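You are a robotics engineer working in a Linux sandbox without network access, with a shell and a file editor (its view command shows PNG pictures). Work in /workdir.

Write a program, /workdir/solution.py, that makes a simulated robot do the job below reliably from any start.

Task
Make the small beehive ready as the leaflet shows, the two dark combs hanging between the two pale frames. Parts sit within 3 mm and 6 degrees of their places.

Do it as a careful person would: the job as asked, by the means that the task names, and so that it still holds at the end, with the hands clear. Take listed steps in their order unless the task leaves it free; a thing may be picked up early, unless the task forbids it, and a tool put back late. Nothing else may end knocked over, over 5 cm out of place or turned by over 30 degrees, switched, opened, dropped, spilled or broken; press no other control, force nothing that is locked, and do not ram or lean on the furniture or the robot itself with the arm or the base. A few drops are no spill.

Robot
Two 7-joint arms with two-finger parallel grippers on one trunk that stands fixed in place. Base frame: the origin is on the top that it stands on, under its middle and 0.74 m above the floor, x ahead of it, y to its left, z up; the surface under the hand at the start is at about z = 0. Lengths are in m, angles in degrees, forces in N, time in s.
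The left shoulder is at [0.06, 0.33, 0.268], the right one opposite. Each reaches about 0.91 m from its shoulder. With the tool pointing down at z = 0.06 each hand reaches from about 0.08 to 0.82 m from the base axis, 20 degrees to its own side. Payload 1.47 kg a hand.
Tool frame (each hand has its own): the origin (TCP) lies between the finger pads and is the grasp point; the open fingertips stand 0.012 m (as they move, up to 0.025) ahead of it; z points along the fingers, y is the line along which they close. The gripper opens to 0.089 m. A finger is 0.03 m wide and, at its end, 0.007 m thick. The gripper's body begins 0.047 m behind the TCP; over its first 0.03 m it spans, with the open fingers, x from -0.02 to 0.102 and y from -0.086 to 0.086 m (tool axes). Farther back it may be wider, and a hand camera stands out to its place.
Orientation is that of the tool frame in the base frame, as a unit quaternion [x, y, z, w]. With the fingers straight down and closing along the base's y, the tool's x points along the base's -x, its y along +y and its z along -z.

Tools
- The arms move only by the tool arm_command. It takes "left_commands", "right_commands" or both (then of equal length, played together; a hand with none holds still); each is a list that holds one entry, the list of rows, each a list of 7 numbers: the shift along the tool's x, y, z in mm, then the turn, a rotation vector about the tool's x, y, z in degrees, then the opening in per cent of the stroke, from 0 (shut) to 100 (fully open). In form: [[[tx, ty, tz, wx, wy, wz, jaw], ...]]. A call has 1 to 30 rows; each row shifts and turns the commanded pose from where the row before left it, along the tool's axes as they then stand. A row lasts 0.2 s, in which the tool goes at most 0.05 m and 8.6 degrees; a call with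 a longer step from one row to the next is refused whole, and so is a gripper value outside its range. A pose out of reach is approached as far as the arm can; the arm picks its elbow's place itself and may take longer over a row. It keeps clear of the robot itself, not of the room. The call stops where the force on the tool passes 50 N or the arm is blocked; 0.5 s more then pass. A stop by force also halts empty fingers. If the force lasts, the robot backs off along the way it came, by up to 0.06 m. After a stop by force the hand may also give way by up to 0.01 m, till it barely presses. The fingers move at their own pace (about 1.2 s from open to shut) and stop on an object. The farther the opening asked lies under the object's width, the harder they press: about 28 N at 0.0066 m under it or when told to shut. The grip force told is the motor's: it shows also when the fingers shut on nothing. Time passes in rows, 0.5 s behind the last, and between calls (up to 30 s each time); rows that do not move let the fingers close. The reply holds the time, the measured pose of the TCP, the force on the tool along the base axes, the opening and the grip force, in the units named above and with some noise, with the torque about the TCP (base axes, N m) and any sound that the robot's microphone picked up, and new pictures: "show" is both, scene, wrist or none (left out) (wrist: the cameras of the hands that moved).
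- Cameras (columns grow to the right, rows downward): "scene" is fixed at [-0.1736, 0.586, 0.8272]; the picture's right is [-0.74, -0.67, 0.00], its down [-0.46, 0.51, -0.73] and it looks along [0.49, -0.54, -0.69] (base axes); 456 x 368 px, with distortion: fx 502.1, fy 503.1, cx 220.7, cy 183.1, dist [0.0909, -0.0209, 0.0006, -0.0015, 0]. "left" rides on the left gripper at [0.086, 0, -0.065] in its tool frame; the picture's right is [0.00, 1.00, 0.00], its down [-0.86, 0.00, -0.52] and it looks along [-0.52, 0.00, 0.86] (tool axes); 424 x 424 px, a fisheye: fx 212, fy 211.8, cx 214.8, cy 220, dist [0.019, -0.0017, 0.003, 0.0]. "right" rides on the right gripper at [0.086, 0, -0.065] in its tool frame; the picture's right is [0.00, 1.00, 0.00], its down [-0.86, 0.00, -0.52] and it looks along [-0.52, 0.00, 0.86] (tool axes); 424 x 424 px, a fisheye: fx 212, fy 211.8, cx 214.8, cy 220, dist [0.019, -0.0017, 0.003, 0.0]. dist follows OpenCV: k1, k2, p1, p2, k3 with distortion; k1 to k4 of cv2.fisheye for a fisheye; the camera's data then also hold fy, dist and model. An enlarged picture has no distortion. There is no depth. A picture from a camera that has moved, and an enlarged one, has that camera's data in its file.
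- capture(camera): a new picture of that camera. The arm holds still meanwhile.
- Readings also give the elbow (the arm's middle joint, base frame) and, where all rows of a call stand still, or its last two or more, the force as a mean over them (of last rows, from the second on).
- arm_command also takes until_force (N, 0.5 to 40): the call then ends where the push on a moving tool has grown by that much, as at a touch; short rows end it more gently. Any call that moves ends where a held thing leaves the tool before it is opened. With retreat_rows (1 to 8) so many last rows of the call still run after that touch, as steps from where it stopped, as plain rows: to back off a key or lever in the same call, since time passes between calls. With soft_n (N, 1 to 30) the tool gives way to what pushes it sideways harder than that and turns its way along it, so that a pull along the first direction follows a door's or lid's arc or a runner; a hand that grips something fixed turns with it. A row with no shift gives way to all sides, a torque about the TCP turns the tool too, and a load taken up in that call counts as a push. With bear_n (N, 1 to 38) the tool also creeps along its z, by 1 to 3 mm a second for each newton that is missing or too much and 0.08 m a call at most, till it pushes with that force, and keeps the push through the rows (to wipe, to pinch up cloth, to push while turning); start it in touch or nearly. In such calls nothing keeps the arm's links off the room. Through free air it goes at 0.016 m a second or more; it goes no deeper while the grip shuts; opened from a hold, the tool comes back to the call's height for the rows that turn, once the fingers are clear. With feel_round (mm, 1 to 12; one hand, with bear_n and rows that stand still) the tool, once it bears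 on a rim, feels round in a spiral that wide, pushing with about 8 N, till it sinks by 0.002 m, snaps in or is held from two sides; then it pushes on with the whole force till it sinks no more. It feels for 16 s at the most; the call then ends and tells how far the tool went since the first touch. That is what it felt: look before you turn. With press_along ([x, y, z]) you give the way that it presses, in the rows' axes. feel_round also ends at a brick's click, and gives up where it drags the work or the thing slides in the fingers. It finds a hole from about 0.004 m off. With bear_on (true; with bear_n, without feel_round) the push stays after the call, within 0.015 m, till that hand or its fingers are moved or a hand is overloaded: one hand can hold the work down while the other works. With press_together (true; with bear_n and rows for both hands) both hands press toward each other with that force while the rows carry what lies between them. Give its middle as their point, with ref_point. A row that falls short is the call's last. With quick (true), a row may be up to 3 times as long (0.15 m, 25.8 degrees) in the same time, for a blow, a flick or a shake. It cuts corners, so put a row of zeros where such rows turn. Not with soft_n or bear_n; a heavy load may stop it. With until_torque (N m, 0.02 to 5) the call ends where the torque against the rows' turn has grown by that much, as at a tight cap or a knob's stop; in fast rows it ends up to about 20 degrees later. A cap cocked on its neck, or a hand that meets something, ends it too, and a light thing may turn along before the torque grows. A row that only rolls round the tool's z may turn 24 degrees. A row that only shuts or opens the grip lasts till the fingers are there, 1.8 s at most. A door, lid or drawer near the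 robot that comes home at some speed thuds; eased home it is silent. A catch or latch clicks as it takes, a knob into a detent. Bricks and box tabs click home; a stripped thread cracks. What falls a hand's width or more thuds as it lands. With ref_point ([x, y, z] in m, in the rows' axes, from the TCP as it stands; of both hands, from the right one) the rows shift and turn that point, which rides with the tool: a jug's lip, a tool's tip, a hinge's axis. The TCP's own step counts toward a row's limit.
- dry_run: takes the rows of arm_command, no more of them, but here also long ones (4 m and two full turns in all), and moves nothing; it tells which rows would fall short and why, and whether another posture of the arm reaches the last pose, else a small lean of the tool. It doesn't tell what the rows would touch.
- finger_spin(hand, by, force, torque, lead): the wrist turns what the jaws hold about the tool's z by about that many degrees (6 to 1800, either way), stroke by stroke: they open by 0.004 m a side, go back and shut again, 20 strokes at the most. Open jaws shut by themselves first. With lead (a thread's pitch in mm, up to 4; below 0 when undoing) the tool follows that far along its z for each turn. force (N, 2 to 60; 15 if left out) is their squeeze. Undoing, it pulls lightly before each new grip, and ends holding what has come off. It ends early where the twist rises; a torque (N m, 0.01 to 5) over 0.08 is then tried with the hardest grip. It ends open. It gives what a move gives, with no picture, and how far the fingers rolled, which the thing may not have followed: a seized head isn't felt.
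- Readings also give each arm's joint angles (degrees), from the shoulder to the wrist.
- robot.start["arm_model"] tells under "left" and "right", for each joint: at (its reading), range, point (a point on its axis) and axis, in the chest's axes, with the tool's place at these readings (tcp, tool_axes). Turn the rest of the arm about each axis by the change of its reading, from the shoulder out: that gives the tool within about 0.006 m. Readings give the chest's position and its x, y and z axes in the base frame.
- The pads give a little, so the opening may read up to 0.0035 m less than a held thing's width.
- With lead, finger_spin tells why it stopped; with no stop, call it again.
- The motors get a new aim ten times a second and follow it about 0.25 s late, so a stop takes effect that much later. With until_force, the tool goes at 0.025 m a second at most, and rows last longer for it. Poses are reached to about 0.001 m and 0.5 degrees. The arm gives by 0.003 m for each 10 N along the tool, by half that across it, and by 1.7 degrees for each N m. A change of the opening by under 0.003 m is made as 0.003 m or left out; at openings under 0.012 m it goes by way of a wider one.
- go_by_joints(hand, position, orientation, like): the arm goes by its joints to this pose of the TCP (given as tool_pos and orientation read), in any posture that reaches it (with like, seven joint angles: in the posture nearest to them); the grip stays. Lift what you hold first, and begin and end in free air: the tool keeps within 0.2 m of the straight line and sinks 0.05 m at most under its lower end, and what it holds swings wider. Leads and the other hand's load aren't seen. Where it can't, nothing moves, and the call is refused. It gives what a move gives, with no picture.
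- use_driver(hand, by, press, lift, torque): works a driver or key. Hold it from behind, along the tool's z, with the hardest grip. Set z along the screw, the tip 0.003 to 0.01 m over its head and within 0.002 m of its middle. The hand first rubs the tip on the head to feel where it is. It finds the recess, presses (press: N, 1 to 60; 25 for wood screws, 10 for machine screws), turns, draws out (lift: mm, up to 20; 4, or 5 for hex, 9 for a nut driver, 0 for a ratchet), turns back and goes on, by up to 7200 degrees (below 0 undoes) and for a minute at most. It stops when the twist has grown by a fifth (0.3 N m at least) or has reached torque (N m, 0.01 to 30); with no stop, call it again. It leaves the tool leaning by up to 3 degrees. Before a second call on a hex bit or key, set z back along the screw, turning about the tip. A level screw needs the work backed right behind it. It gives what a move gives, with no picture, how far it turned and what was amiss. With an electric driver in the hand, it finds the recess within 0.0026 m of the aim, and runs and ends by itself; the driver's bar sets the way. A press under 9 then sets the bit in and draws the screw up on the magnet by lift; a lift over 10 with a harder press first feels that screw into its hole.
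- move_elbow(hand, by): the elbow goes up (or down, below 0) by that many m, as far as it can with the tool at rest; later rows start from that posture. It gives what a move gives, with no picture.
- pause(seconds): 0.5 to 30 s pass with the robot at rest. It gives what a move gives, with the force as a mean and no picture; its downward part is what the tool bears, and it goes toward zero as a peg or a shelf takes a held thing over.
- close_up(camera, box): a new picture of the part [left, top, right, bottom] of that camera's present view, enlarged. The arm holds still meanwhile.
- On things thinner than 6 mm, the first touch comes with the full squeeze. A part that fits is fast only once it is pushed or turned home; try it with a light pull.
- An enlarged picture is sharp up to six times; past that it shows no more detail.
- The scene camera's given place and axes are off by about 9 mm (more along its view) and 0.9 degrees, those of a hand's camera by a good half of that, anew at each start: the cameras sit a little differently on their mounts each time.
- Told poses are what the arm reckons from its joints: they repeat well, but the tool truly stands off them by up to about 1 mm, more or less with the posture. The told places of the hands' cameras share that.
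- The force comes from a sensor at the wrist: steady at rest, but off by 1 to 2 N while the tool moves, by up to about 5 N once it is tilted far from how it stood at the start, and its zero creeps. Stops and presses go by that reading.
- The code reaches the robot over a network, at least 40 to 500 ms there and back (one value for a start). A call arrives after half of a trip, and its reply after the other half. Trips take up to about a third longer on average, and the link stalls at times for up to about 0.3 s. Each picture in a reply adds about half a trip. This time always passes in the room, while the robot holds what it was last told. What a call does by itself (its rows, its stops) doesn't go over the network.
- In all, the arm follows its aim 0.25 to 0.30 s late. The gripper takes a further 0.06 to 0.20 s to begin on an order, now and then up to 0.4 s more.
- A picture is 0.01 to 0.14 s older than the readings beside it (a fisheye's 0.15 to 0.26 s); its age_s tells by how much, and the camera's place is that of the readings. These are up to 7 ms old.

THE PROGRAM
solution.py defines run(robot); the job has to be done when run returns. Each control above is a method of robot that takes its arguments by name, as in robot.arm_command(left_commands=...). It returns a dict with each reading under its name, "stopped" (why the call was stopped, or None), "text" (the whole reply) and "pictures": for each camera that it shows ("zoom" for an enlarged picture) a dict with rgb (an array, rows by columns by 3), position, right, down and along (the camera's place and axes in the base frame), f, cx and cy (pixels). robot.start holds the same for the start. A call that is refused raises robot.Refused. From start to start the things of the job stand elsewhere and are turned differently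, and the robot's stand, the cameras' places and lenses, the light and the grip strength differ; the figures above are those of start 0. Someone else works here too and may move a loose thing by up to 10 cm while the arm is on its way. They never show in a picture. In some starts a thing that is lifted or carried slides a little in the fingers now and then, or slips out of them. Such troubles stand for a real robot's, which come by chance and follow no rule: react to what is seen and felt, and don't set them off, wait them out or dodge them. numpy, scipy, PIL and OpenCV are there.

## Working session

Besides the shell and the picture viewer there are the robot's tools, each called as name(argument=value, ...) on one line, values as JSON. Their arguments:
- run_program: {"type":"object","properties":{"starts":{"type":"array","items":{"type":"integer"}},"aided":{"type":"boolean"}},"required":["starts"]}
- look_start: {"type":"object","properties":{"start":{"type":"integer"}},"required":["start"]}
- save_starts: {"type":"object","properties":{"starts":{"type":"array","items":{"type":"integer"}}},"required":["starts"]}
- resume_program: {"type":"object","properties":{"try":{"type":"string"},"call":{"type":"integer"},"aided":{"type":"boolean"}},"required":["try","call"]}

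Start 0 reads:
clock: 0.0
left_tool_pos: [0.3708, 0.3233, 0.361]
left_orientation: [0.0, 1.0, 0.0, 0.0]
left_contact_force: [0.0, 0.0, 0.0]
left_moment: [0.0, 0.0, 0.0]
left_finger_gap: 0.0889
left_grasp_force: 0.2
left_joint angles: [79.2, -56.8, -42.2, 121.0, -35.4, 104.5, -137.2]
left_elbow: [0.0532, 0.556, 0.461]
right_tool_pos: [0.3791, -0.1008, 0.312]
right_orientation: [0.002, 1.0, 0.001, 0.0]
right_contact_force: [0.0, 0.0, 0.0]
right_moment: [0.0, 0.0, 0.0]
right_finger_gap: 0.0889
right_grasp_force: 0.0
right_joint angles: [47.7, -17.2, -10.4, 120.4, -3.0, 76.5, -141.3]
right_elbow: [0.042, -0.3642, 0.563]
chest position: [-0.0, -0.0, 0.2682]
chest axes: [[1.0, -0.0002, 0.0], [0.0002, 1.0, 0.0], [0.0, 0.0, 1.0]]
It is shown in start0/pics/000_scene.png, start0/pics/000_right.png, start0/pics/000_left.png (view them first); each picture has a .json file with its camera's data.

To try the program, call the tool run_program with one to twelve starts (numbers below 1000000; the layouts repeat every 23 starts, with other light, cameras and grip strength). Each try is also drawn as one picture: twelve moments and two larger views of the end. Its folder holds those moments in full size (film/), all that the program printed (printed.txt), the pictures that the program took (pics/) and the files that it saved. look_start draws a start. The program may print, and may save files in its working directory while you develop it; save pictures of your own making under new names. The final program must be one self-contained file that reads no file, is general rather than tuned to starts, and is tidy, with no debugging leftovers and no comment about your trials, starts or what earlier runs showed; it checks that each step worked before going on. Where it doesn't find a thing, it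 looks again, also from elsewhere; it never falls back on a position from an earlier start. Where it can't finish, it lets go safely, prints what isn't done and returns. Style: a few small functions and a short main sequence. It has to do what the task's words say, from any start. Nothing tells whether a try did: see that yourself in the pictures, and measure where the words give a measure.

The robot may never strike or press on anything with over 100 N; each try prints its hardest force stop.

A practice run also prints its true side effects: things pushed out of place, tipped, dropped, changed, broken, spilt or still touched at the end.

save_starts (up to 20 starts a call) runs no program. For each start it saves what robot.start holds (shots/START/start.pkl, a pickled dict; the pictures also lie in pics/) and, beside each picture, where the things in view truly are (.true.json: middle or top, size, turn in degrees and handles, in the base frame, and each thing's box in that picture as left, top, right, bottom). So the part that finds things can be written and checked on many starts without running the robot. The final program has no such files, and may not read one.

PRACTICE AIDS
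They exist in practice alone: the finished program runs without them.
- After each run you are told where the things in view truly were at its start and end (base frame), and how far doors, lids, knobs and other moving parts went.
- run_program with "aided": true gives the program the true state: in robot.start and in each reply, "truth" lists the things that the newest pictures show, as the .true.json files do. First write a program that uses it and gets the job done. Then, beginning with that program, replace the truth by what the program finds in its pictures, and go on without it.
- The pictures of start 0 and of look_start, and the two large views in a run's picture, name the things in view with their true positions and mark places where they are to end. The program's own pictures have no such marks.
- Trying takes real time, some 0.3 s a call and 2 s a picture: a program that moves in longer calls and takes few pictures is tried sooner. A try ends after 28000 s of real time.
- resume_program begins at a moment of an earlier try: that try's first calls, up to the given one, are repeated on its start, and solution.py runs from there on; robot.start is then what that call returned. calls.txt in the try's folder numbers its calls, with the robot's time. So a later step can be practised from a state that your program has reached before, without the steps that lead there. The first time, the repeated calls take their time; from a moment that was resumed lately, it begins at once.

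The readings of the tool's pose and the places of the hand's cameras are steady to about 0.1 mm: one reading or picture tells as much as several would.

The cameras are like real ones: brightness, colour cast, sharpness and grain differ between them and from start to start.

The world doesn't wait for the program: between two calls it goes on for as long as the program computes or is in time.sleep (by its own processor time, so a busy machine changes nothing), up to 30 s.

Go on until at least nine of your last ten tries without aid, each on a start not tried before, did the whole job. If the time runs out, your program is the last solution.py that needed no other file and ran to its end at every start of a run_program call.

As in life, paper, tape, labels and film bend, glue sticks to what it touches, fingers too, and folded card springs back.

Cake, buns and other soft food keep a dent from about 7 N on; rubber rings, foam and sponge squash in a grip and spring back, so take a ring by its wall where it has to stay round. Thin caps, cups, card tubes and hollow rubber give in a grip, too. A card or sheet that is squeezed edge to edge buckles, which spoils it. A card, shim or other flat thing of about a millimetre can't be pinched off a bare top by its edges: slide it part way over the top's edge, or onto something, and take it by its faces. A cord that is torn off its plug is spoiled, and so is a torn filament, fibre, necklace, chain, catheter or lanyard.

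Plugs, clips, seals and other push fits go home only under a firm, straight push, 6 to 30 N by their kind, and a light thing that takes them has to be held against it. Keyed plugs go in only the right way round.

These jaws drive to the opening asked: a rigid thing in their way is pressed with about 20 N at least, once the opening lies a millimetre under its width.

```bash
cd /workdir; ls -laR . | head -50; for f in start0/pics/*.json; do echo $f; cat $f; echo; done
```

```text
.:
total 16
drwxr-xr-x  4 agent agent 4096 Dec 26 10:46 .
drwxr-xr-x 22 root  root  4096 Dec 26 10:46 ..
drwxr-xr-x  2 agent agent 4096 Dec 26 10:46 pics
drwxr-xr-x  3 agent agent 4096 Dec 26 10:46 start0

./pics:
total 8
drwxr-xr-x 2 agent agent 4096 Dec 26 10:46 .
drwxr-xr-x 4 agent agent 4096 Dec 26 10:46 ..

./start0:
total 12
drwxr-xr-x 3 agent agent 4096 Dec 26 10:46 .
drwxr-xr-x 4 agent agent 4096 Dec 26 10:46 ..
drwxr-xr-x 2 agent agent 4096 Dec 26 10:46 pics

./start0/pics:
total 852
drwxr-xr-x 2 agent agent   4096 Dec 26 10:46 .
drwxr-xr-x 3 agent agent   4096 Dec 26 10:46 ..
-rw-r--r-- 1 agent agent    266 Jan  1  1970 000_left.json
-rw-r--r-- 1 agent agent 263043 Jan  1  1970 000_left.png
-rw-r--r-- 1 agent agent    266 Jan  1  1970 000_right.json
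-rw-r--r-- 1 agent agent 316107 Jan  1  1970 000_right.png
-rw-r--r-- 1 agent agent    277 Jan  1  1970 000_scene.json
-rw-r--r-- 1 agent agent 265964 Jan  1  1970 000_scene.png
start0/pics/000_left.json
{"position": [0.2843, 0.3234, 0.4245], "right": [0.002, 1.0, -0.0006], "down": [0.8562, -0.0014, 0.5167], "along": [0.5167, -0.0016, -0.8562], "f": 212.0, "cx": 214.8, "cy": 220.0, "fy": 211.8, "dist": [0.019, -0.0017, 0.003, 0.0], "model": "fisheye", "age_s": 0.17}
start0/pics/000_right.json
{"position": [0.292, -0.1008, 0.377], "right": [0.0043, 1.0, 0.0018], "down": [0.8561, -0.0047, 0.5169], "along": [0.5169, -0.0008, -0.8561], "f": 212.0, "cx": 214.8, "cy": 220.0, "fy": 211.8, "dist": [0.019, -0.0017, 0.003, 0.0], "model": "fisheye", "age_s": 0.184}
start0/pics/000_scene.json
{"position": [-0.1736, 0.586, 0.8272], "right": [-0.7406, -0.672, 0.0], "down": [-0.4607, 0.5078, -0.7279], "along": [0.4891, -0.5391, -0.6857], "f": 502.1, "cx": 220.7, "cy": 183.1, "fy": 503.1, "dist": [0.0909, -0.0209, 0.0006, -0.0015, 0], "model": "radial", "age_s": 0.065}
```

View /workdir/start0/pics/000_scene.png

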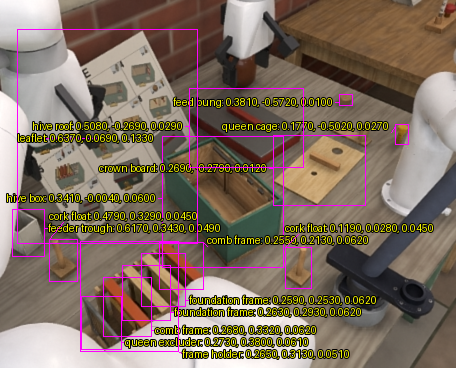

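View /workdir/start0/pics/000_right.png

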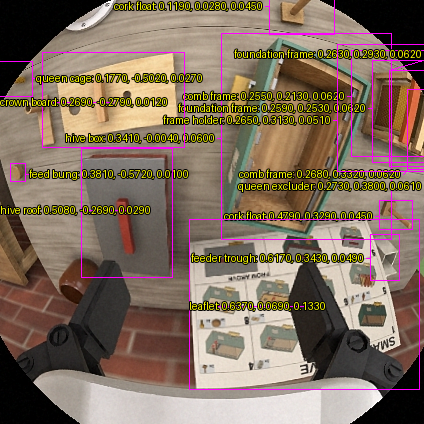

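View /workdir/start0/pics/000_left.png

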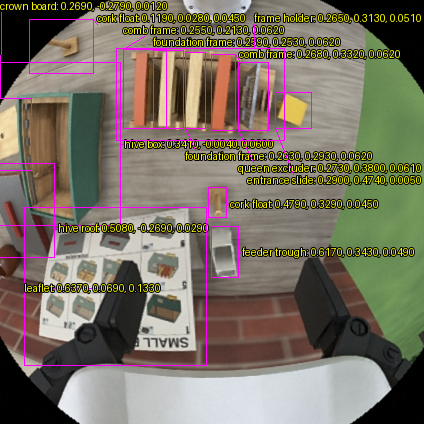

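save_starts(starts=[0,1,2,3,4,5,6,7,8,9,10,11,12,13,14,15,16,17,18,19])

```text
shots/0: start.pkl, pics/000_scene.true.json, pics/000_right.true.json, pics/000_left.true.json
shots/1: start.pkl, pics/000_scene.true.json, pics/000_right.true.json, pics/000_left.true.json
shots/2: start.pkl, pics/000_scene.true.json, pics/000_right.true.json, pics/000_left.true.json
shots/3: start.pkl, pics/000_scene.true.json, pics/000_right.true.json, pics/000_left.true.json
shots/4: start.pkl, pics/000_scene.true.json, pics/000_right.true.json, pics/000_left.true.json
shots/5: start.pkl, pics/000_scene.true.json, pics/000_right.true.json, pics/000_left.true.json
shots/6: start.pkl, pics/000_scene.true.json, pics/000_right.true.json, pics/000_left.true.json
shots/7: start.pkl, pics/000_scene.true.json, pics/000_right.true.json, pics/000_left.true.json
shots/8: start.pkl, pics/000_scene.true.json, pics/000_right.true.json, pics/000_left.true.json
shots/9: start.pkl, pics/000_scene.true.json, pics/000_right.true.json, pics/000_left.true.json
shots/10: start.pkl, pics/000_scene.true.json, pics/000_right.true.json, pics/000_left.true.json
shots/11: start.pkl, pics/000_scene.true.json, pics/000_right.true.json, pics/000_left.true.json
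shots/12: start.pkl, pics/000_scene.true.json, pics/000_right.true.json, pics/000_left.true.json
shots/13: start.pkl, pics/000_scene.true.json, pics/000_right.true.json, pics/000_left.true.json
shots/14: start.pkl, pics/000_scene.true.json, pics/000_right.true.json, pics/000_left.true.json
shots/15: start.pkl, pics/000_scene.true.json, pics/000_right.true.json, pics/000_left.true.json
shots/16: start.pkl, pics/000_scene.true.json, pics/000_right.true.json, pics/000_left.true.json
shots/17: start.pkl, pics/000_scene.true.json, pics/000_right.true.json, pics/000_left.true.json
shots/18: start.pkl, pics/000_scene.true.json, pics/000_right.true.json, pics/000_left.true.json
shots/19: start.pkl, pics/000_scene.true.json, pics/000_right.true.json, pics/000_left.true.json
```

look_start(start=1)

```text
clock: 0.0
left_tool_pos: [0.0672, 0.7309, 0.3717]
left_orientation: [0.001, 1.0, 0.0, 0.0]
left_contact_force: [0.0, 0.0, 0.0]
left_moment: [0.0, 0.0, 0.0]
left_finger_gap: 0.0888
left_grasp_force: 0.0
left_joint angles: [-86.3, -14.5, -2.3, 108.5, -0.5, 86.0, 91.5]
left_elbow: [0.056, 0.308, 0.565]
right_tool_pos: [0.3849, 0.0737, 0.3053]
right_orientation: [0.001, 1.0, 0.0, 0.0]
right_contact_force: [0.0, 0.0, 0.0]
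right_moment: [0.0, 0.0, 0.0]
right_finger_gap: 0.0888
right_grasp_force: 0.1
right_joint angles: [46.4, 7.6, 5.2, 95.0, -0.7, 77.4, -128.2]
right_elbow: [0.119, -0.261, 0.5509]
chest position: [0.0001, 0.0001, 0.268]
chest axes: [[1.0, 0.0, 0.0], [0.0, 1.0, 0.0], [0.0, 0.0, 1.0]]
pictures: runs/002_start1/pics/000_scene.png, runs/002_start1/pics/000_right.png, runs/002_start1/pics/000_left.png
```

```bash
cd /workdir; python3 -c "
import json,pickle
for c in ['scene','left','right']:
    d=json.load(open(f'shots/0/pics/000_{c}.true.json'))
    print(c, type(d))
    for t in (d if isinstance(d,list) else d.items()): print(t)
s=pickle.load(open('shots/0/start.pkl','rb'))
for k,v in s.items():
    if k!='pictures': print(k,v)
for k,v in s['pictures'].items(): print(k,{a:(b if a!='rgb' else b.shape) for a,b in v.items()})
"; nproc; free -g; python3 -V; pip list 2>/dev/null
```

```text
scene <class 'dict'>
('time_s', 0.0)
('things', [{'name': 'hive box', 'centre': [0.341, -0.004, 0.06], 'size': [0.246, 0.165, 0.12], 'yaw': -13.0, 'tilt': 0, 'foot_top_z': [0.0, 0.12], 'box': [162, 136, 283, 267]}, {'name': 'foundation frame', 'centre': [0.259, 0.253, 0.062], 'size': [0.018, 0.114, 0.088], 'yaw': -96.0, 'tilt': 0, 'foot_top_z': [0.018, 0.106], 'box': [141, 253, 185, 306]}, {'name': 'comb frame', 'centre': [0.268, 0.332, 0.062], 'size': [0.02, 0.114, 0.088], 'yaw': -96.0, 'tilt': 0, 'foot_top_z': [0.018, 0.106], 'box': [103, 277, 151, 336]}, {'name': 'comb frame', 'centre': [0.255, 0.213, 0.062], 'size': [0.02, 0.114, 0.088], 'yaw': -96.0, 'tilt': 0, 'foot_top_z': [0.018, 0.106], 'box': [159, 242, 203, 289]}, {'name': 'foundation frame', 'centre': [0.263, 0.293, 0.062], 'size': [0.018, 0.114, 0.088], 'yaw': -96.0, 'tilt': 0, 'foot_top_z': [0.018, 0.106], 'box': [122, 265, 170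, 320]}, {'name': 'queen excluder', 'centre': [0.273, 0.38, 0.061], 'size': [0.005, 0.102, 0.098], 'yaw': -96.0, 'tilt': 0, 'foot_top_z': [0.012, 0.11], 'box': [81, 296, 121, 349]}, {'name': 'entrance slide', 'centre': [0.29, 0.474, 0.005], 'size': [0.05, 0.018, 0.06], 'yaw': -15.0, 'tilt': 71, 'foot_top_z': [-0.014, 0.023]}, {'name': 'feeder trough', 'centre': [0.617, 0.343, 0.049], 'size': [0.047, 0.1, 0.097], 'yaw': 99.0, 'tilt': 0, 'foot_top_z': [0.0, 0.097], 'box': [12, 209, 44, 256]}, {'name': 'cork float', 'centre': [0.119, 0.028, 0.045], 'size': [0.038, 0.038, 0.09], 'yaw': -89.0, 'tilt': 0, 'foot_top_z': [0.0, 0.09], 'box': [285, 247, 311, 288]}, {'name': 'cork float', 'centre': [0.479, 0.329, 0.045], 'size': [0.038, 0.038, 0.09], 'yaw': -179.0, 'tilt': 0, 'foot_top_z': [0.0, 0.09], 'box': [49, 239, 77, 281]}, {'name': 'crown board', 'centre': [0.269, -0.279, 0.012], 'size': [0.232, 0.122, 0.023], 'yaw': -87.0, 'tilt': 0, 'foot_top_z': [0.0, 0.023], 'box': [273, 135, 365, 205]}, {'name': 'queen cage', 'centre': [0.177, -0.502, 0.027], 'size': [0.024, 0.024, 0.054], 'yaw': -133.0, 'tilt': 0, 'foot_top_z': [0.0, 0.054], 'box': [395, 124, 408, 144]}, {'name': 'feed bung', 'centre': [0.381, -0.572, 0.01], 'size': [0.036, 0.036, 0.02], 'yaw': 16.0, 'tilt': 0, 'foot_top_z': [0.0, 0.021], 'box': [339, 94, 352, 105]}, {'name': 'hive roof', 'centre': [0.508, -0.269, 0.029], 'size': [0.27, 0.16, 0.057], 'yaw': 176.0, 'tilt': 0, 'foot_top_z': [0.0, 0.057], 'box': [189, 88, 303, 167]}, {'name': 'frame holder', 'centre': [0.265, 0.313, 0.051], 'size': [0.24, 0.128, 0.101], 'yaw': -96.0, 'tilt': 0, 'foot_top_z': [0.0, 0.101], 'box': [80, 241, 178, 351]}, {'name': 'leaflet', 'centre': [0.637, 0.069, 0.133], 'size': [0.42, 0.193, 0.265], 'yaw': -81.0, 'tilt': 0, 'foot_top_z': [0.0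, 0.265], 'box': [17, 29, 197, 243]}])
left <class 'dict'>
('time_s', 0.0)
('things', [{'name': 'hive box', 'centre': [0.341, -0.004, 0.06], 'size': [0.246, 0.165, 0.12], 'yaw': -13.0, 'tilt': 0, 'foot_top_z': [0.0, 0.12], 'box': [-2, 62, 120, 225]}, {'name': 'foundation frame', 'centre': [0.259, 0.253, 0.062], 'size': [0.018, 0.114, 0.088], 'yaw': -96.0, 'tilt': 0, 'foot_top_z': [0.018, 0.106], 'box': [153, 50, 183, 128]}, {'name': 'comb frame', 'centre': [0.268, 0.332, 0.062], 'size': [0.02, 0.114, 0.088], 'yaw': -96.0, 'tilt': 0, 'foot_top_z': [0.018, 0.106], 'box': [211, 54, 235, 130]}, {'name': 'comb frame', 'centre': [0.255, 0.213, 0.062], 'size': [0.02, 0.114, 0.088], 'yaw': -96.0, 'tilt': 0, 'foot_top_z': [0.018, 0.106], 'box': [123, 49, 166, 128]}, {'name': 'foundation frame', 'centre': [0.263, 0.293, 0.062], 'size': [0.018, 0.114, 0.088], 'yaw': -96.0, 'tilt': 0, 'foot_top_z': [0.018, 0.106], 'box': [185, 52, 205, 128]}, {'name': 'queen excluder', 'centre': [0.273, 0.38, 0.061], 'size': [0.005, 0.102, 0.098], 'yaw': -96.0, 'tilt': 0, 'foot_top_z': [0.012, 0.11], 'box': [238, 62, 268, 130]}, {'name': 'entrance slide', 'centre': [0.29, 0.474, 0.005], 'size': [0.05, 0.018, 0.06], 'yaw': -15.0, 'tilt': 71, 'foot_top_z': [-0.014, 0.023], 'box': [275, 92, 311, 128]}, {'name': 'feeder trough', 'centre': [0.617, 0.343, 0.049], 'size': [0.047, 0.1, 0.097], 'yaw': 99.0, 'tilt': 0, 'foot_top_z': [0.0, 0.097], 'box': [211, 226, 238, 277]}, {'name': 'cork float', 'centre': [0.119, 0.028, 0.045], 'size': [0.038, 0.038, 0.09], 'yaw': -89.0, 'tilt': 0, 'foot_top_z': [0.0, 0.09], 'box': [29, 19, 93, 73]}, {'name': 'cork float', 'centre': [0.479, 0.329, 0.045], 'size': [0.038, 0.038, 0.09], 'yaw': -179.0, 'tilt': 0, 'foot_top_z': [0.0, 0.09], 'box': [208, 187, 226, 217]}, {'name':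 'crown board', 'centre': [0.269, -0.279, 0.012], 'size': [0.232, 0.122, 0.023], 'yaw': -87.0, 'tilt': 0, 'foot_top_z': [0.0, 0.023], 'box': [-29, 98, 31, 170]}, {'name': 'queen cage', 'centre': [0.177, -0.502, 0.027], 'size': [0.024, 0.024, 0.054], 'yaw': -133.0, 'tilt': 0, 'foot_top_z': [0.0, 0.054]}, {'name': 'feed bung', 'centre': [0.381, -0.572, 0.01], 'size': [0.036, 0.036, 0.02], 'yaw': 16.0, 'tilt': 0, 'foot_top_z': [0.0, 0.021]}, {'name': 'hive roof', 'centre': [0.508, -0.269, 0.029], 'size': [0.27, 0.16, 0.057], 'yaw': 176.0, 'tilt': 0, 'foot_top_z': [0.0, 0.057], 'box': [-13, 163, 54, 257]}, {'name': 'frame holder', 'centre': [0.265, 0.313, 0.051], 'size': [0.24, 0.128, 0.101], 'yaw': -96.0, 'tilt': 0, 'foot_top_z': [0.0, 0.101], 'box': [116, 48, 284, 140]}, {'name': 'leaflet', 'centre': [0.637, 0.069, 0.133], 'size': [0.42, 0.193, 0.265], 'yaw': -81.0, 'tilt': 0, 'foot_top_z': [0.0, 0.265], 'box': [24, 207, 206, 365]}])
right <class 'dict'>
('time_s', 0.0)
('things', [{'name': 'hive box', 'centre': [0.341, -0.004, 0.06], 'size': [0.246, 0.165, 0.12], 'yaw': -13.0, 'tilt': 0, 'foot_top_z': [0.0, 0.12], 'box': [221, 33, 391, 239]}, {'name': 'foundation frame', 'centre': [0.259, 0.253, 0.062], 'size': [0.018, 0.114, 0.088], 'yaw': -96.0, 'tilt': 0, 'foot_top_z': [0.018, 0.106], 'box': [372, 60, 452, 162]}, {'name': 'comb frame', 'centre': [0.268, 0.332, 0.062], 'size': [0.02, 0.114, 0.088], 'yaw': -96.0, 'tilt': 0, 'foot_top_z': [0.018, 0.106], 'box': [407, 89, 459, 169]}, {'name': 'comb frame', 'centre': [0.255, 0.213, 0.062], 'size': [0.02, 0.114, 0.088], 'yaw': -96.0, 'tilt': 0, 'foot_top_z': [0.018, 0.106], 'box': [351, 50, 442, 156]}, {'name': 'foundation frame', 'centre': [0.263, 0.293, 0.062], 'size': [0.018, 0.114, 0.088], 'yaw': -96.0, 'tilt': 0, 'foot_top_z':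 [0.018, 0.106], 'box': [389, 70, 458, 166]}, {'name': 'queen excluder', 'centre': [0.273, 0.38, 0.061], 'size': [0.005, 0.102, 0.098], 'yaw': -96.0, 'tilt': 0, 'foot_top_z': [0.012, 0.11], 'box': [425, 117, 459, 168]}, {'name': 'entrance slide', 'centre': [0.29, 0.474, 0.005], 'size': [0.05, 0.018, 0.06], 'yaw': -15.0, 'tilt': 71, 'foot_top_z': [-0.014, 0.023]}, {'name': 'feeder trough', 'centre': [0.617, 0.343, 0.049], 'size': [0.047, 0.1, 0.097], 'yaw': 99.0, 'tilt': 0, 'foot_top_z': [0.0, 0.097], 'box': [370, 234, 399, 280]}, {'name': 'cork float', 'centre': [0.119, 0.028, 0.045], 'size': [0.038, 0.038, 0.09], 'yaw': -89.0, 'tilt': 0, 'foot_top_z': [0.0, 0.09], 'box': [269, -18, 334, 34]}, {'name': 'cork float', 'centre': [0.479, 0.329, 0.045], 'size': [0.038, 0.038, 0.09], 'yaw': -179.0, 'tilt': 0, 'foot_top_z': [0.0, 0.09], 'box': [379, 200, 412, 229]}, {'name': 'crown board', 'centre': [0.269, -0.279, 0.012], 'size': [0.232, 0.122, 0.023], 'yaw': -87.0, 'tilt': 0, 'foot_top_z': [0.0, 0.023], 'box': [42, 52, 184, 147]}, {'name': 'queen cage', 'centre': [0.177, -0.502, 0.027], 'size': [0.024, 0.024, 0.054], 'yaw': -133.0, 'tilt': 0, 'foot_top_z': [0.0, 0.054], 'box': [-4, 61, 32, 96]}, {'name': 'feed bung', 'centre': [0.381, -0.572, 0.01], 'size': [0.036, 0.036, 0.02], 'yaw': 16.0, 'tilt': 0, 'foot_top_z': [0.0, 0.021], 'box': [10, 163, 25, 181]}, {'name': 'hive roof', 'centre': [0.508, -0.269, 0.029], 'size': [0.27, 0.16, 0.057], 'yaw': 176.0, 'tilt': 0, 'foot_top_z': [0.0, 0.057], 'box': [81, 148, 172, 277]}, {'name': 'frame holder', 'centre': [0.265, 0.313, 0.051], 'size': [0.24, 0.128, 0.101], 'yaw': -96.0, 'tilt': 0, 'foot_top_z': [0.0, 0.101], 'box': [337, 44, 459, 171]}, {'name': 'leaflet', 'centre': [0.637, 0.069, 0.133], 'size': [0.42, 0.193, 0.265], 'yaw':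 -81.0, 'tilt': 0, 'foot_top_z': [0.0, 0.265], 'box': [189, 219, 419, 389]}])
stopped None
text clock: 0.0
left_tool_pos: [0.3708, 0.3233, 0.361]
left_orientation: [0.0, 1.0, 0.0, 0.0]
left_contact_force: [0.0, 0.0, 0.0]
left_moment: [0.0, 0.0, 0.0]
left_finger_gap: 0.0889
left_grasp_force: 0.2
left_joint angles: [79.2, -56.8, -42.2, 121.0, -35.4, 104.5, -137.2]
left_elbow: [0.0532, 0.556, 0.461]
right_tool_pos: [0.3791, -0.1008, 0.312]
right_orientation: [0.002, 1.0, 0.001, 0.0]
right_contact_force: [0.0, 0.0, 0.0]
right_moment: [0.0, 0.0, 0.0]
right_finger_gap: 0.0889
right_grasp_force: 0.0
right_joint angles: [47.7, -17.2, -10.4, 120.4, -3.0, 76.5, -141.3]
right_elbow: [0.042, -0.3642, 0.563]
chest position: [-0.0, -0.0, 0.2682]
chest axes: [[1.0, -0.0002, 0.0], [0.0002, 1.0, 0.0], [0.0, 0.0, 1.0]]
clock 0.0
left_tool_pos [0.3708, 0.3233, 0.361]
left_orientation [0.0, 1.0, 0.0, 0.0]
left_contact_force [0.0, 0.0, 0.0]
left_moment [0.0, 0.0, 0.0]
left_finger_gap 0.0889
left_grasp_force 0.2
left_joint angles [79.2, -56.8, -42.2, 121.0, -35.4, 104.5, -137.2]
left_elbow [0.0532, 0.556, 0.461]
right_tool_pos [0.3791, -0.1008, 0.312]
right_orientation [0.002, 1.0, 0.001, 0.0]
right_contact_force [0.0, 0.0, 0.0]
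right_moment [0.0, 0.0, 0.0]
right_finger_gap 0.0889
right_grasp_force 0.0
right_joint angles [47.7, -17.2, -10.4, 120.4, -3.0, 76.5, -141.3]
right_elbow [0.042, -0.3642, 0.563]
chest position [-0.0, -0.0, 0.2682]
chest axes [[1.0, -0.0002, 0.0], [0.0002, 1.0, 0.0], [0.0, 0.0, 1.0]]
arm_model {'left': {'at': [79.2, -56.8, -42.15, 121.02, -35.43, 104.45, -137.25], 'range': [[-175.0, 175.0], [-116.0, 118.0], [-175.0, 175.0], [-3.0, 181.0], [-175.0, 175.0], [-95.0, 178.0], [-175.0, 175.0]], 'point': [[0.06, 0.33, 0.0], [0.06, 0.33, 0.0], [0.0141, 0.5708, 0.1605], [0.0527, 0.5565, 0.193], [0.3151, 0.375, 0.3396], [0.3151, 0.375, 0.3396], [0.3709, 0.3233, 0.2426]], 'axis': [[0.0, 0.0, -1.0], [0.9823, 0.1873, 0.0], [0.1568, -0.8219, -0.5476], [0.6594, 0.4999, -0.5616], [-0.7109, 0.6576, -0.2494], [0.6791, 0.7341, -0.0002], [0.0003, 0.0, 1.0]], 'slides': [False, False, False, False, False, False, False], 'tcp': [0.3708, 0.3233, 0.0928], 'tool_axes': [[-1.0, 0.0003, 0.0003], [0.0003, 1.0, 0.0], [-0.0003, 0.0, -1.0]]}, 'right': {'at': [47.7, -17.17, -10.38, 120.37, -3.04, 76.46, -141.34], 'range': [[-175.0, 175.0], [-116.0, 118.0], [-175.0, 175.0], [-3.0, 181.0], [-175.0, 175.0], [-95.0, 178.0], [-175.0, 175.0]], 'point': [[0.06, -0.33, 0.0], [0.06, -0.33, 0.0], [0.0018, -0.394, 0.28], [0.042, -0.3638, 0.2952], [0.3194, -0.1486, 0.2908], [0.3194, -0.1486, 0.2908], [0.3789, -0.1011, 0.1939]], 'axis': [[0.0, 0.0, 1.0], [-0.7396, 0.6731, 0.0], [-0.1987, -0.2183, 0.9554], [-0.6116, 0.7894, 0.0532], [0.7612, 0.6054, -0.2326], [-0.6222, 0.7829, 0.0015], [0.0003, 0.0022, -1.0]], 'slides': [False, False, False, False, False, False, False], 'tcp': [0.379, -0.1008, 0.0441], 'tool_axes': [[-1.0, 0.0032, -0.0003], [0.0032, 1.0, 0.0022], [0.0003, 0.0022, -1.0]]}}
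scene {'position': array([-0.1736,  0.586 ,  0.8272]), 'right': array([-0.7406, -0.672 ,  0.    ]), 'down': array([-0.4607,  0.5078, -0.7279]), 'along': array([ 0.4891, -0.5391, -0.6857]), 'f': 502.1, 'cx': 220.7, 'cy': 183.1, 'fy': 503.1, 'dist': array([ 0.0909, -0.0209,  0.0006, -0.0015,  0.    ]), 'model': 'radial', 'age_s': 0.065, 'rgb': (368, 456, 3)}
right {'position': array([ 0.292 , -0.1008,  0.377 ]), 'right': array([0.0043, 1.    , 0.0018]), 'down': array([ 0.8561, -0.0047,  0.5169]), 'along': array([ 5.169e-01, -8.000e-04, -8.561e-01]), 'f': 212.0, 'cx': 214.8, 'cy': 220.0, 'fy': 211.8, 'dist': array([ 0.019 , -0.0017,  0.003 ,  0.    ]), 'model': 'fisheye', 'age_s': 0.184, 'rgb': (424, 424, 3)}
left {'position': array([0.2843, 0.3234, 0.4245]), 'right': array([ 2.e-03,  1.e+00, -6.e-04]), 'down': array([ 0.8562, -0.0014,  0.5167]), 'along': array([ 0.5167, -0.0016, -0.8562]), 'f': 212.0, 'cx': 214.8, 'cy': 220.0, 'fy': 211.8, 'dist': array([ 0.019 , -0.0017,  0.003 ,  0.    ]), 'model': 'fisheye', 'age_s': 0.17, 'rgb': (424, 424, 3)}
2
               total        used        free      shared  buff/cache   available
Mem:               3           0           3           0           0           3
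Swap:              0           0           0
Python 3.13.15
```

View /workdir/runs/002_start1/pics/000_scene.png

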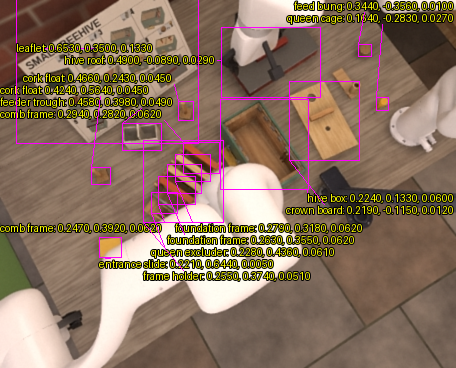

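save_starts(starts=[20,21,22,23,24,25])

```text
shots/20: start.pkl, pics/000_scene.true.json, pics/000_right.true.json, pics/000_left.true.json
shots/21: start.pkl, pics/000_scene.true.json, pics/000_right.true.json, pics/000_left.true.json
shots/22: start.pkl, pics/000_scene.true.json, pics/000_right.true.json, pics/000_left.true.json
shots/23: start.pkl, pics/000_scene.true.json, pics/000_right.true.json, pics/000_left.true.json
shots/24: start.pkl, pics/000_scene.true.json, pics/000_right.true.json, pics/000_left.true.json
shots/25: start.pkl, pics/000_scene.true.json, pics/000_right.true.json, pics/000_left.true.json
```

```bash
cd /workdir; cat > solution.py <<'E'
import numpy as np
from PIL import Image
def run(robot):
    for i,b in enumerate([[185,215,305,335],[270,215,390,335],[185,280,305,400],[290,280,410,400]]):
        r=robot.close_up(camera='right',box=b)
        print(r['text'])
        print({k:v for k,v in r['pictures']['zoom'].items() if k!='rgb'}, r['pictures']['zoom']['rgb'].shape)
    r=robot.close_up(camera='left',box=[30,200,210,360])
    r=robot.close_up(camera='scene',box=[17,29,197,243])
E
python3 -c "
import json,pickle
for s in range(20):
    th={}
    for c in ['scene','left','right']:
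        for t in json.load(open(f'shots/{s}/pics/000_{c}.true.json'))['things']:
            th[(t['name'],tuple(t['centre']))]=t
    st=pickle.load(open(f'shots/{s}/start.pkl','rb'))
    print('---',s,st['left_tool_pos'],st['right_tool_pos'],st['pictures']['scene']['position'],st['chest position'])
    for k in sorted(th): t=th[k]; print('  ',t['name'],t['centre'],t['size'],t['yaw'],t['tilt'], {a:b for a,b in t.items() if a not in('name','centre','size','yaw','tilt','box','foot_top_z')} or '')
" | head -120
```

```text
--- 0 [0.3708, 0.3233, 0.361] [0.3791, -0.1008, 0.312] [-0.1736  0.586   0.8272] [-0.0, -0.0, 0.2682]
   comb frame [0.255, 0.213, 0.062] [0.02, 0.114, 0.088] -96.0 0 
   comb frame [0.268, 0.332, 0.062] [0.02, 0.114, 0.088] -96.0 0 
   cork float [0.119, 0.028, 0.045] [0.038, 0.038, 0.09] -89.0 0 
   cork float [0.479, 0.329, 0.045] [0.038, 0.038, 0.09] -179.0 0 
   crown board [0.269, -0.279, 0.012] [0.232, 0.122, 0.023] -87.0 0 
   entrance slide [0.29, 0.474, 0.005] [0.05, 0.018, 0.06] -15.0 71 
   feed bung [0.381, -0.572, 0.01] [0.036, 0.036, 0.02] 16.0 0 
   feeder trough [0.617, 0.343, 0.049] [0.047, 0.1, 0.097] 99.0 0 
   foundation frame [0.259, 0.253, 0.062] [0.018, 0.114, 0.088] -96.0 0 
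   foundation frame [0.263, 0.293, 0.062] [0.018, 0.114, 0.088] -96.0 0 
   frame holder [0.265, 0.313, 0.051] [0.24, 0.128, 0.101] -96.0 0 
   hive box [0.341, -0.004, 0.06] [0.246, 0.165, 0.12] -13.0 0 
   hive roof [0.508, -0.269, 0.029] [0.27, 0.16, 0.057] 176.0 0 
   leaflet [0.637, 0.069, 0.133] [0.42, 0.193, 0.265] -81.0 0 
   queen cage [0.177, -0.502, 0.027] [0.024, 0.024, 0.054] -133.0 0 
   queen excluder [0.273, 0.38, 0.061] [0.005, 0.102, 0.098] -96.0 0 
--- 1 [0.0672, 0.7309, 0.3717] [0.3849, 0.0737, 0.3053] [0.0051 0.3927 1.1964] [0.0001, 0.0001, 0.268]
   comb frame [0.247, 0.392, 0.062] [0.02, 0.114, 0.088] -67.0 0 
   comb frame [0.294, 0.282, 0.062] [0.02, 0.114, 0.088] -67.0 0 
   cork float [0.424, 0.564, 0.045] [0.038, 0.038, 0.09] 80.0 0 
   cork float [0.466, 0.243, 0.045] [0.038, 0.038, 0.09] 46.0 0 
   crown board [0.219, -0.115, 0.012] [0.232, 0.122, 0.023] -7.0 0 
   entrance slide [0.221, 0.644, 0.005] [0.05, 0.018, 0.06] 157.0 71 
   feed bung [0.344, -0.356, 0.01] [0.036, 0.036, 0.02] -38.0 0 
   feeder trough [0.458, 0.398, 0.049] [0.047, 0.1, 0.097] 156.0 0 
   foundation frame [0.263, 0.355, 0.062] [0.018, 0.114, 0.088] -67.0 0 
   foundation frame [0.279, 0.318, 0.062] [0.018, 0.114, 0.088] -67.0 0 
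   frame holder [0.255, 0.374, 0.051] [0.24, 0.128, 0.101] -67.0 0 
   hive box [0.224, 0.133, 0.06] [0.246, 0.165, 0.12] -180.0 0 
   hive roof [0.49, -0.089, 0.029] [0.27, 0.16, 0.057] -88.0 0 
   leaflet [0.653, 0.35, 0.133] [0.42, 0.193, 0.265] -85.0 0 
   queen cage [0.164, -0.283, 0.027] [0.024, 0.024, 0.054] -125.0 0 
   queen excluder [0.228, 0.436, 0.061] [0.005, 0.102, 0.098] -67.0 0 
--- 2 [0.4623, -0.0204, 0.3437] [0.2105, -0.7013, 0.3477] [-0.8726 -1.2089  1.2653] [0.0001, 0.0002, 0.268]
   cage holder [0.232, -0.695, 0.025] [0.036, 0.104, 0.05] -90.0 0 
   comb frame [0.214, -0.033, 0.062] [0.02, 0.114, 0.088] -93.0 0 
   comb frame [0.22, 0.087, 0.062] [0.02, 0.114, 0.088] -93.0 0 
   cork float [0.3, 0.274, 0.045] [0.038, 0.038, 0.09] 153.0 0 
   cork float [0.524, 0.146, 0.045] [0.038, 0.038, 0.09] -60.0 0 
   crown board [0.12, -0.53, 0.012] [0.232, 0.122, 0.023] -19.0 0 
   entrance slide [0.441, 0.139, 0.005] [0.05, 0.018, 0.06] 64.0 71 
   feed bung [0.08, -0.672, 0.01] [0.036, 0.036, 0.02] -73.0 0 
   feeder trough [0.421, 0.021, 0.049] [0.047, 0.1, 0.097] -159.0 0 
   foundation frame [0.216, 0.007, 0.062] [0.018, 0.114, 0.088] -93.0 0 
   foundation frame [0.218, 0.047, 0.062] [0.018, 0.114, 0.088] -93.0 0 
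   hive box [0.322, -0.231, 0.06] [0.246, 0.165, 0.12] 165.0 0 
   hive roof [0.432, -0.654, 0.029] [0.27, 0.16, 0.057] -112.0 0 
   leaflet [0.596, -0.22, 0.133] [0.42, 0.193, 0.265] -94.0 0 
   queen cage [0.291, -0.841, 0.027] [0.024, 0.024, 0.054] -139.0 0 
   queen excluder [0.222, 0.135, 0.061] [0.005, 0.102, 0.098] -93.0 0 
--- 3 [0.3864, -0.0647, 0.3397] [0.4014, -0.4628, 0.3173] [-0.112  -0.4833  1.5103] [-0.0, 0.0, 0.2681]
   comb frame [0.204, 0.052, 0.062] [0.02, 0.114, 0.088] -72.0 0 
   comb frame [0.241, -0.062, 0.062] [0.02, 0.114, 0.088] -72.0 0 
   cork float [0.393, 0.109, 0.045] [0.038, 0.038, 0.09] -54.0 0 
   cork float [0.402, -0.063, 0.045] [0.038, 0.038, 0.09] -23.0 0 
   crown board [0.183, -0.473, 0.012] [0.232, 0.122, 0.023] -176.0 0 
   entrance slide [0.45, 0.036, 0.005] [0.05, 0.018, 0.06] 93.0 71 
   feed bung [0.274, -0.743, 0.01] [0.036, 0.036, 0.02] 105.0 0 
   feeder trough [0.403, 0.304, 0.049] [0.047, 0.1, 0.097] -73.0 0 
   foundation frame [0.216, 0.014, 0.062] [0.018, 0.114, 0.088] -72.0 0 
   foundation frame [0.229, -0.024, 0.062] [0.018, 0.114, 0.088] -72.0 0 
   frame holder [0.21, 0.033, 0.051] [0.24, 0.128, 0.101] -72.0 0 
   hive box [0.331, -0.246, 0.06] [0.246, 0.165, 0.12] -15.0 0 
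   hive roof [0.512, -0.576, 0.029] [0.27, 0.16, 0.057] -97.0 0 
   leaflet [0.661, -0.141, 0.133] [0.42, 0.193, 0.265] -91.0 0 
   queen cage [0.201, -0.591, 0.027] [0.024, 0.024, 0.054] -139.0 0 
   queen excluder [0.19, 0.098, 0.061] [0.005, 0.102, 0.098] -72.0 0 
--- 4 [0.0687, 0.7304, 0.3214] [0.3895, 0.0289, 0.3059] [-0.0107  0.2787  1.2247] [-0.0, -0.0001, 0.2678]
   comb frame [0.226, 0.333, 0.062] [0.02, 0.114, 0.088] -102.0 0 
   comb frame [0.251, 0.451, 0.062] [0.02, 0.114, 0.088] -102.0 0 
   cork float [0.455, 0.128, 0.045] [0.038, 0.038, 0.09] 20.0 0 
   cork float [0.511, 0.504, 0.045] [0.038, 0.038, 0.09] 10.0 0 
   crown board [0.146, -0.117, 0.012] [0.232, 0.122, 0.023] -82.0 0 
   entrance slide [0.368, 0.374, 0.005] [0.05, 0.018, 0.06] -62.0 71 
   feed bung [0.31, -0.421, 0.01] [0.036, 0.036, 0.02] 58.0 0 
   feeder trough [0.327, 0.651, 0.049] [0.047, 0.1, 0.097] -79.0 0 
   foundation frame [0.234, 0.372, 0.062] [0.018, 0.114, 0.088] -102.0 0 
   foundation frame [0.243, 0.411, 0.062] [0.018, 0.114, 0.088] -102.0 0 
   hive box [0.276, 0.152, 0.06] [0.246, 0.165, 0.12] -94.0 0 
   hive roof [0.396, -0.155, 0.029] [0.27, 0.16, 0.057] -87.0 0 
   leaflet [0.641, 0.219, 0.133] [0.42, 0.193, 0.265] -83.0 0 
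   queen cage [0.435, -0.328, 0.027] [0.024, 0.024, 0.054] -106.0 0 
   queen excluder [0.26, 0.498, 0.061] [0.005, 0.102, 0.098] -102.0 0 
--- 5 [0.3881, 0.051, 0.2863] [0.3762, -0.2691, 0.3481] [-0.0914 -0.1012  1.1489] [-0.0002, 0.0001, 0.2681]
   comb frame [0.288, 0.118, 0.062] [0.02, 0.114, 0.088] -86.0 0 
   comb frame [0.297, -0.001, 0.062] [0.02, 0.114, 0.088] -86.0 0 
   cork float [0.104, -0.042, 0.045] [0.038, 0.038, 0.09] 49.0 0 
   cork float [0.382, 0.313, 0.045] [0.038, 0.038, 0.09] -97.0 0 
   crown board [0.273, -0.48, 0.012] [0.232, 0.122, 0.023] -88.0 0 
   entrance slide [0.489, 0.157, 0.005] [0.05, 0.018, 0.06] -71.0 71 
   feed bung [0.151, -0.472, 0.01] [0.036, 0.036, 0.02] 8.0 0 
   feeder trough [0.415, 0.001, 0.049] [0.047, 0.1, 0.097] -9.0 0 
   foundation frame [0.291, 0.078, 0.062] [0.018, 0.114, 0.088] -86.0 0 
   foundation frame [0.294, 0.038, 0.062] [0.018, 0.114, 0.088] -86.0 0 
   frame holder [0.289, 0.098, 0.051] [0.24, 0.128, 0.101] -86.0 0 
   hive box [0.349, -0.192, 0.06] [0.246, 0.165, 0.12] 91.0 0 
   hive roof [0.448, -0.58, 0.029] [0.27, 0.16, 0.057] -88.0 0 
   leaflet [0.615, -0.161, 0.133] [0.42, 0.193, 0.265] -78.0 0 
   queen cage [0.32, -0.682, 0.035] [0.024, 0.024, 0.054] 169.0 0 
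   queen excluder [0.284, 0.166, 0.061] [0.005, 0.102, 0.098] -86.0 0 
--- 6 [0.396, 0.5038, 0.3312] [0.5036, 0.0096, 0.3014] [-0.7794  1.7184  1.3881] [0.0001, 0.0001, 0.2681]
   comb frame [0.29, 0.265, 0.062] [0.02, 0.114, 0.088] -92.0 0 
   comb frame [0.294, 0.385, 0.062] [0.02, 0.114, 0.088] -92.0 0 
   cork float [0.35, 0.534, 0.045] [0.038, 0.038, 0.09] -101.0 0 
   cork float [0.419, 0.119, 0.045] [0.038, 0.038, 0.09] -28.0 0 
   crown board [0.291, -0.19, 0.012] [0.232, 0.122, 0.023] -91.0 0 
   entrance slide [0.183, 0.403, 0.005] [0.05, 0.018, 0.06] 57.0 71 
   feeder trough [0.209, 0.593, 0.049] [0.047, 0.1, 0.097] 175.0 0 
   foundation frame [0.291, 0.305, 0.062] [0.018, 0.114, 0.088] -92.0 0 
   foundation frame [0.293, 0.345, 0.062] [0.018, 0.114, 0.088] -92.0 0 
   frame holder [0.293, 0.365, 0.051] [0.24, 0.128, 0.101] -92.0 0 
   hive box [0.217, 0.088, 0.06] [0.246, 0.165, 0.12] -103.0 0 
   hive roof [0.453, -0.215, 0.029] [0.27, 0.16, 0.057] 90.0 0 
   leaflet [0.665, 0.116, 0.133] [0.42, 0.193, 0.265] -91.0 0 
   queen cage [0.266, -0.419, 0.027] [0.024, 0.024, 0.054] -60.0 0 
   queen excluder [0.295, 0.433, 0.061] [0.005, 0.102, 0.098] -92.0 0 
--- 7 [0.068, 0.7296, 0.3204] [0.4932, 0.0006, 0.3366] [0.0441 0.3884 1.1876] [-0.0001, 0.0001, 0.2682]
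   comb frame [0.28, 0.38, 0.062] [0.02, 0.114, 0.088] -90.0 0 
   comb frame [0.28, 0.5, 0.062] [0.02, 0.114, 0.088] -90.0 0 Exception ignored on flushing sys.stdout:
BrokenPipeError: [Errno 32] Broken pipe
```

run_program(starts=[0])

```text
start 0: the program ran to its end; ended at 1 s after 6 calls; force stops 0; side effects: none; picture: runs/004_start0/film.png
truly, at the start (base frame, m): hive box middle [0.341, -0.004, 0.06], turned -13.0 degrees; foundation frame middle [0.259, 0.253, 0.062], turned -96.0 degrees; comb frame middle [0.268, 0.332, 0.062], turned -96.0 degrees; comb frame middle [0.255, 0.213, 0.062], turned -96.0 degrees; foundation frame middle [0.263, 0.293, 0.062], turned -96.0 degrees; queen excluder middle [0.273, 0.38, 0.061], turned -96.0 degrees; entrance slide middle [0.29, 0.474, 0.005], turned -15.0 degrees; feeder trough middle [0.617, 0.343, 0.049], turned 99.0 degrees; cork float middle [0.119, 0.028, 0.045], turned -89.0 degrees; cork float middle [0.479, 0.329, 0.045], turned -179.0 degrees; crown board middle [0.269, -0.279, 0.012], turned -87.0 degrees; queen cage middle [0.177, -0.502, 0.027], turned -133.0 degrees; feed bung middle [0.381, -0.572, 0.01], turned 16.0 degrees; hive roof middle [0.508, -0.269, 0.029], turned 176.0 degrees; frame holder middle [0.265, 0.313, 0.051], turned -96.0 degrees; leaflet middle [0.637, 0.069, 0.133], turned -81.0 degrees
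truly, at the end (base frame, m): hive box middle [0.341, -0.004, 0.06], turned -13.0 degrees; foundation frame middle [0.259, 0.253, 0.062], turned -96.0 degrees; comb frame middle [0.268, 0.332, 0.062], turned -96.0 degrees; comb frame middle [0.255, 0.213, 0.062], turned -96.0 degrees; foundation frame middle [0.263, 0.293, 0.062], turned -96.0 degrees; queen excluder middle [0.273, 0.38, 0.061], turned -96.0 degrees; entrance slide middle [0.29, 0.474, 0.005], turned -15.0 degrees; feeder trough middle [0.617, 0.343, 0.049], turned 99.0 degrees; cork float middle [0.119, 0.028, 0.045], turned -89.0 degrees; cork float middle [0.479, 0.329, 0.045], turned -179.0 degrees; crown board middle [0.269, -0.279, 0.012], turned -87.0 degrees; queen cage middle [0.177, -0.502, 0.027], turned -133.0 degrees; feed bung middle [0.381, -0.572, 0.01], turned 16.0 degrees; hive roof middle [0.508, -0.269, 0.029], turned 176.0 degrees; frame holder middle [0.265, 0.313, 0.051], turned -96.0 degrees; leaflet middle [0.637, 0.069, 0.133], turned -81.0 degrees
3.00 times; it has an f, cx and cy of its own
{'position': array([ 0.2921, -0.1008,  0.377 ]), 'right': array([0.0043, 1.    , 0.0018]), 'down': array([ 0.8561, -0.0046,  0.5168]), 'along': array([ 5.168e-01, -8.000e-04, -8.561e-01]), 'f': 635.8, 'cx': 101.7, 'cy': 15.9, 'age_s': 0.168} (424, 424, 3)
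2.09 times; it has an f, cx and cy of its own
{'position': array([ 0.2921, -0.1008,  0.377 ]), 'right': array([0.0045, 1.    , 0.0018]), 'down': array([ 0.8561, -0.0048,  0.5168]), 'along': array([ 5.168e-01, -8.000e-04, -8.561e-01]), 'f': 444.1, 'cx': -118.5, 'cy': 40.5, 'age_s': 0.154} (424, 424, 3)
2.18 times; it has an f, cx and cy of its own
{'position': array([ 0.2921, -0.1008,  0.377 ]), 'right': array([0.0044, 1.    , 0.0019]), 'down': array([ 0.8561, -0.0048,  0.5168]), 'along': array([ 5.168e-01, -8.000e-04, -8.561e-01]), 'f': 462.5, 'cx': 114.7, 'cy': -135.6, 'age_s': 0.174} (424, 424, 3)
1.09 times; it has an f, cx and cy of its own
{'position': array([ 0.2921, -0.1008,  0.377 ]), 'right': array([0.0043, 1.    , 0.0019]), 'down': array([ 0.8561, -0.0047,  0.5169]), 'along': array([ 5.169e-01, -7.000e-04, -8.561e-01]), 'f': 230.2, 'cx': -70.0, 'cy': -70.0, 'age_s': 0.185} (424, 424, 3)
```

```bash
cd /workdir; ls -R runs/004_start0; cat runs/004_start0/calls.txt; python3 -c "
from PIL import Image
import glob
fs=sorted(glob.glob('runs/004_start0/pics/*zoom*.png'))
print(fs)
ims=[Image.open(f) for f in fs]
W=Image.new('RGB',(424*3+100,424*2+100))
for i,m in enumerate(ims): W.paste(m.rotate(180) if i<5 else m,((i%3)*424,(i//3)*424))
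W.save('pics/a.png')
"
```

```text
runs/004_start0:
calls.txt
film
film.png
pics
printed.txt
solution.py

runs/004_start0/film:
00_0s.png
01_0s.png
02_0s.png
03_0s.png
04_0s.png
05_0s.png
06_1s.png
07_1s.png
08_1s.png
09_1s.png
10_1s.png
11_1s.png

runs/004_start0/pics:
000_left.json
000_left.png
000_right.json
000_right.png
000_scene.json
000_scene.png
001_zoom.json
001_zoom.png
002_zoom.json
002_zoom.png
003_zoom.json
003_zoom.png
004_zoom.json
004_zoom.png
005_zoom.json
005_zoom.png
006_zoom.json
006_zoom.png
1 0.1 s close_up
2 0.2 s close_up
3 0.3 s close_up
4 0.4 s close_up
5 0.5 s close_up
6 0.6 s close_up
['runs/004_start0/pics/001_zoom.png', 'runs/004_start0/pics/002_zoom.png', 'runs/004_start0/pics/003_zoom.png', 'runs/004_start0/pics/004_zoom.png', 'runs/004_start0/pics/005_zoom.png', 'runs/004_start0/pics/006_zoom.png']
```

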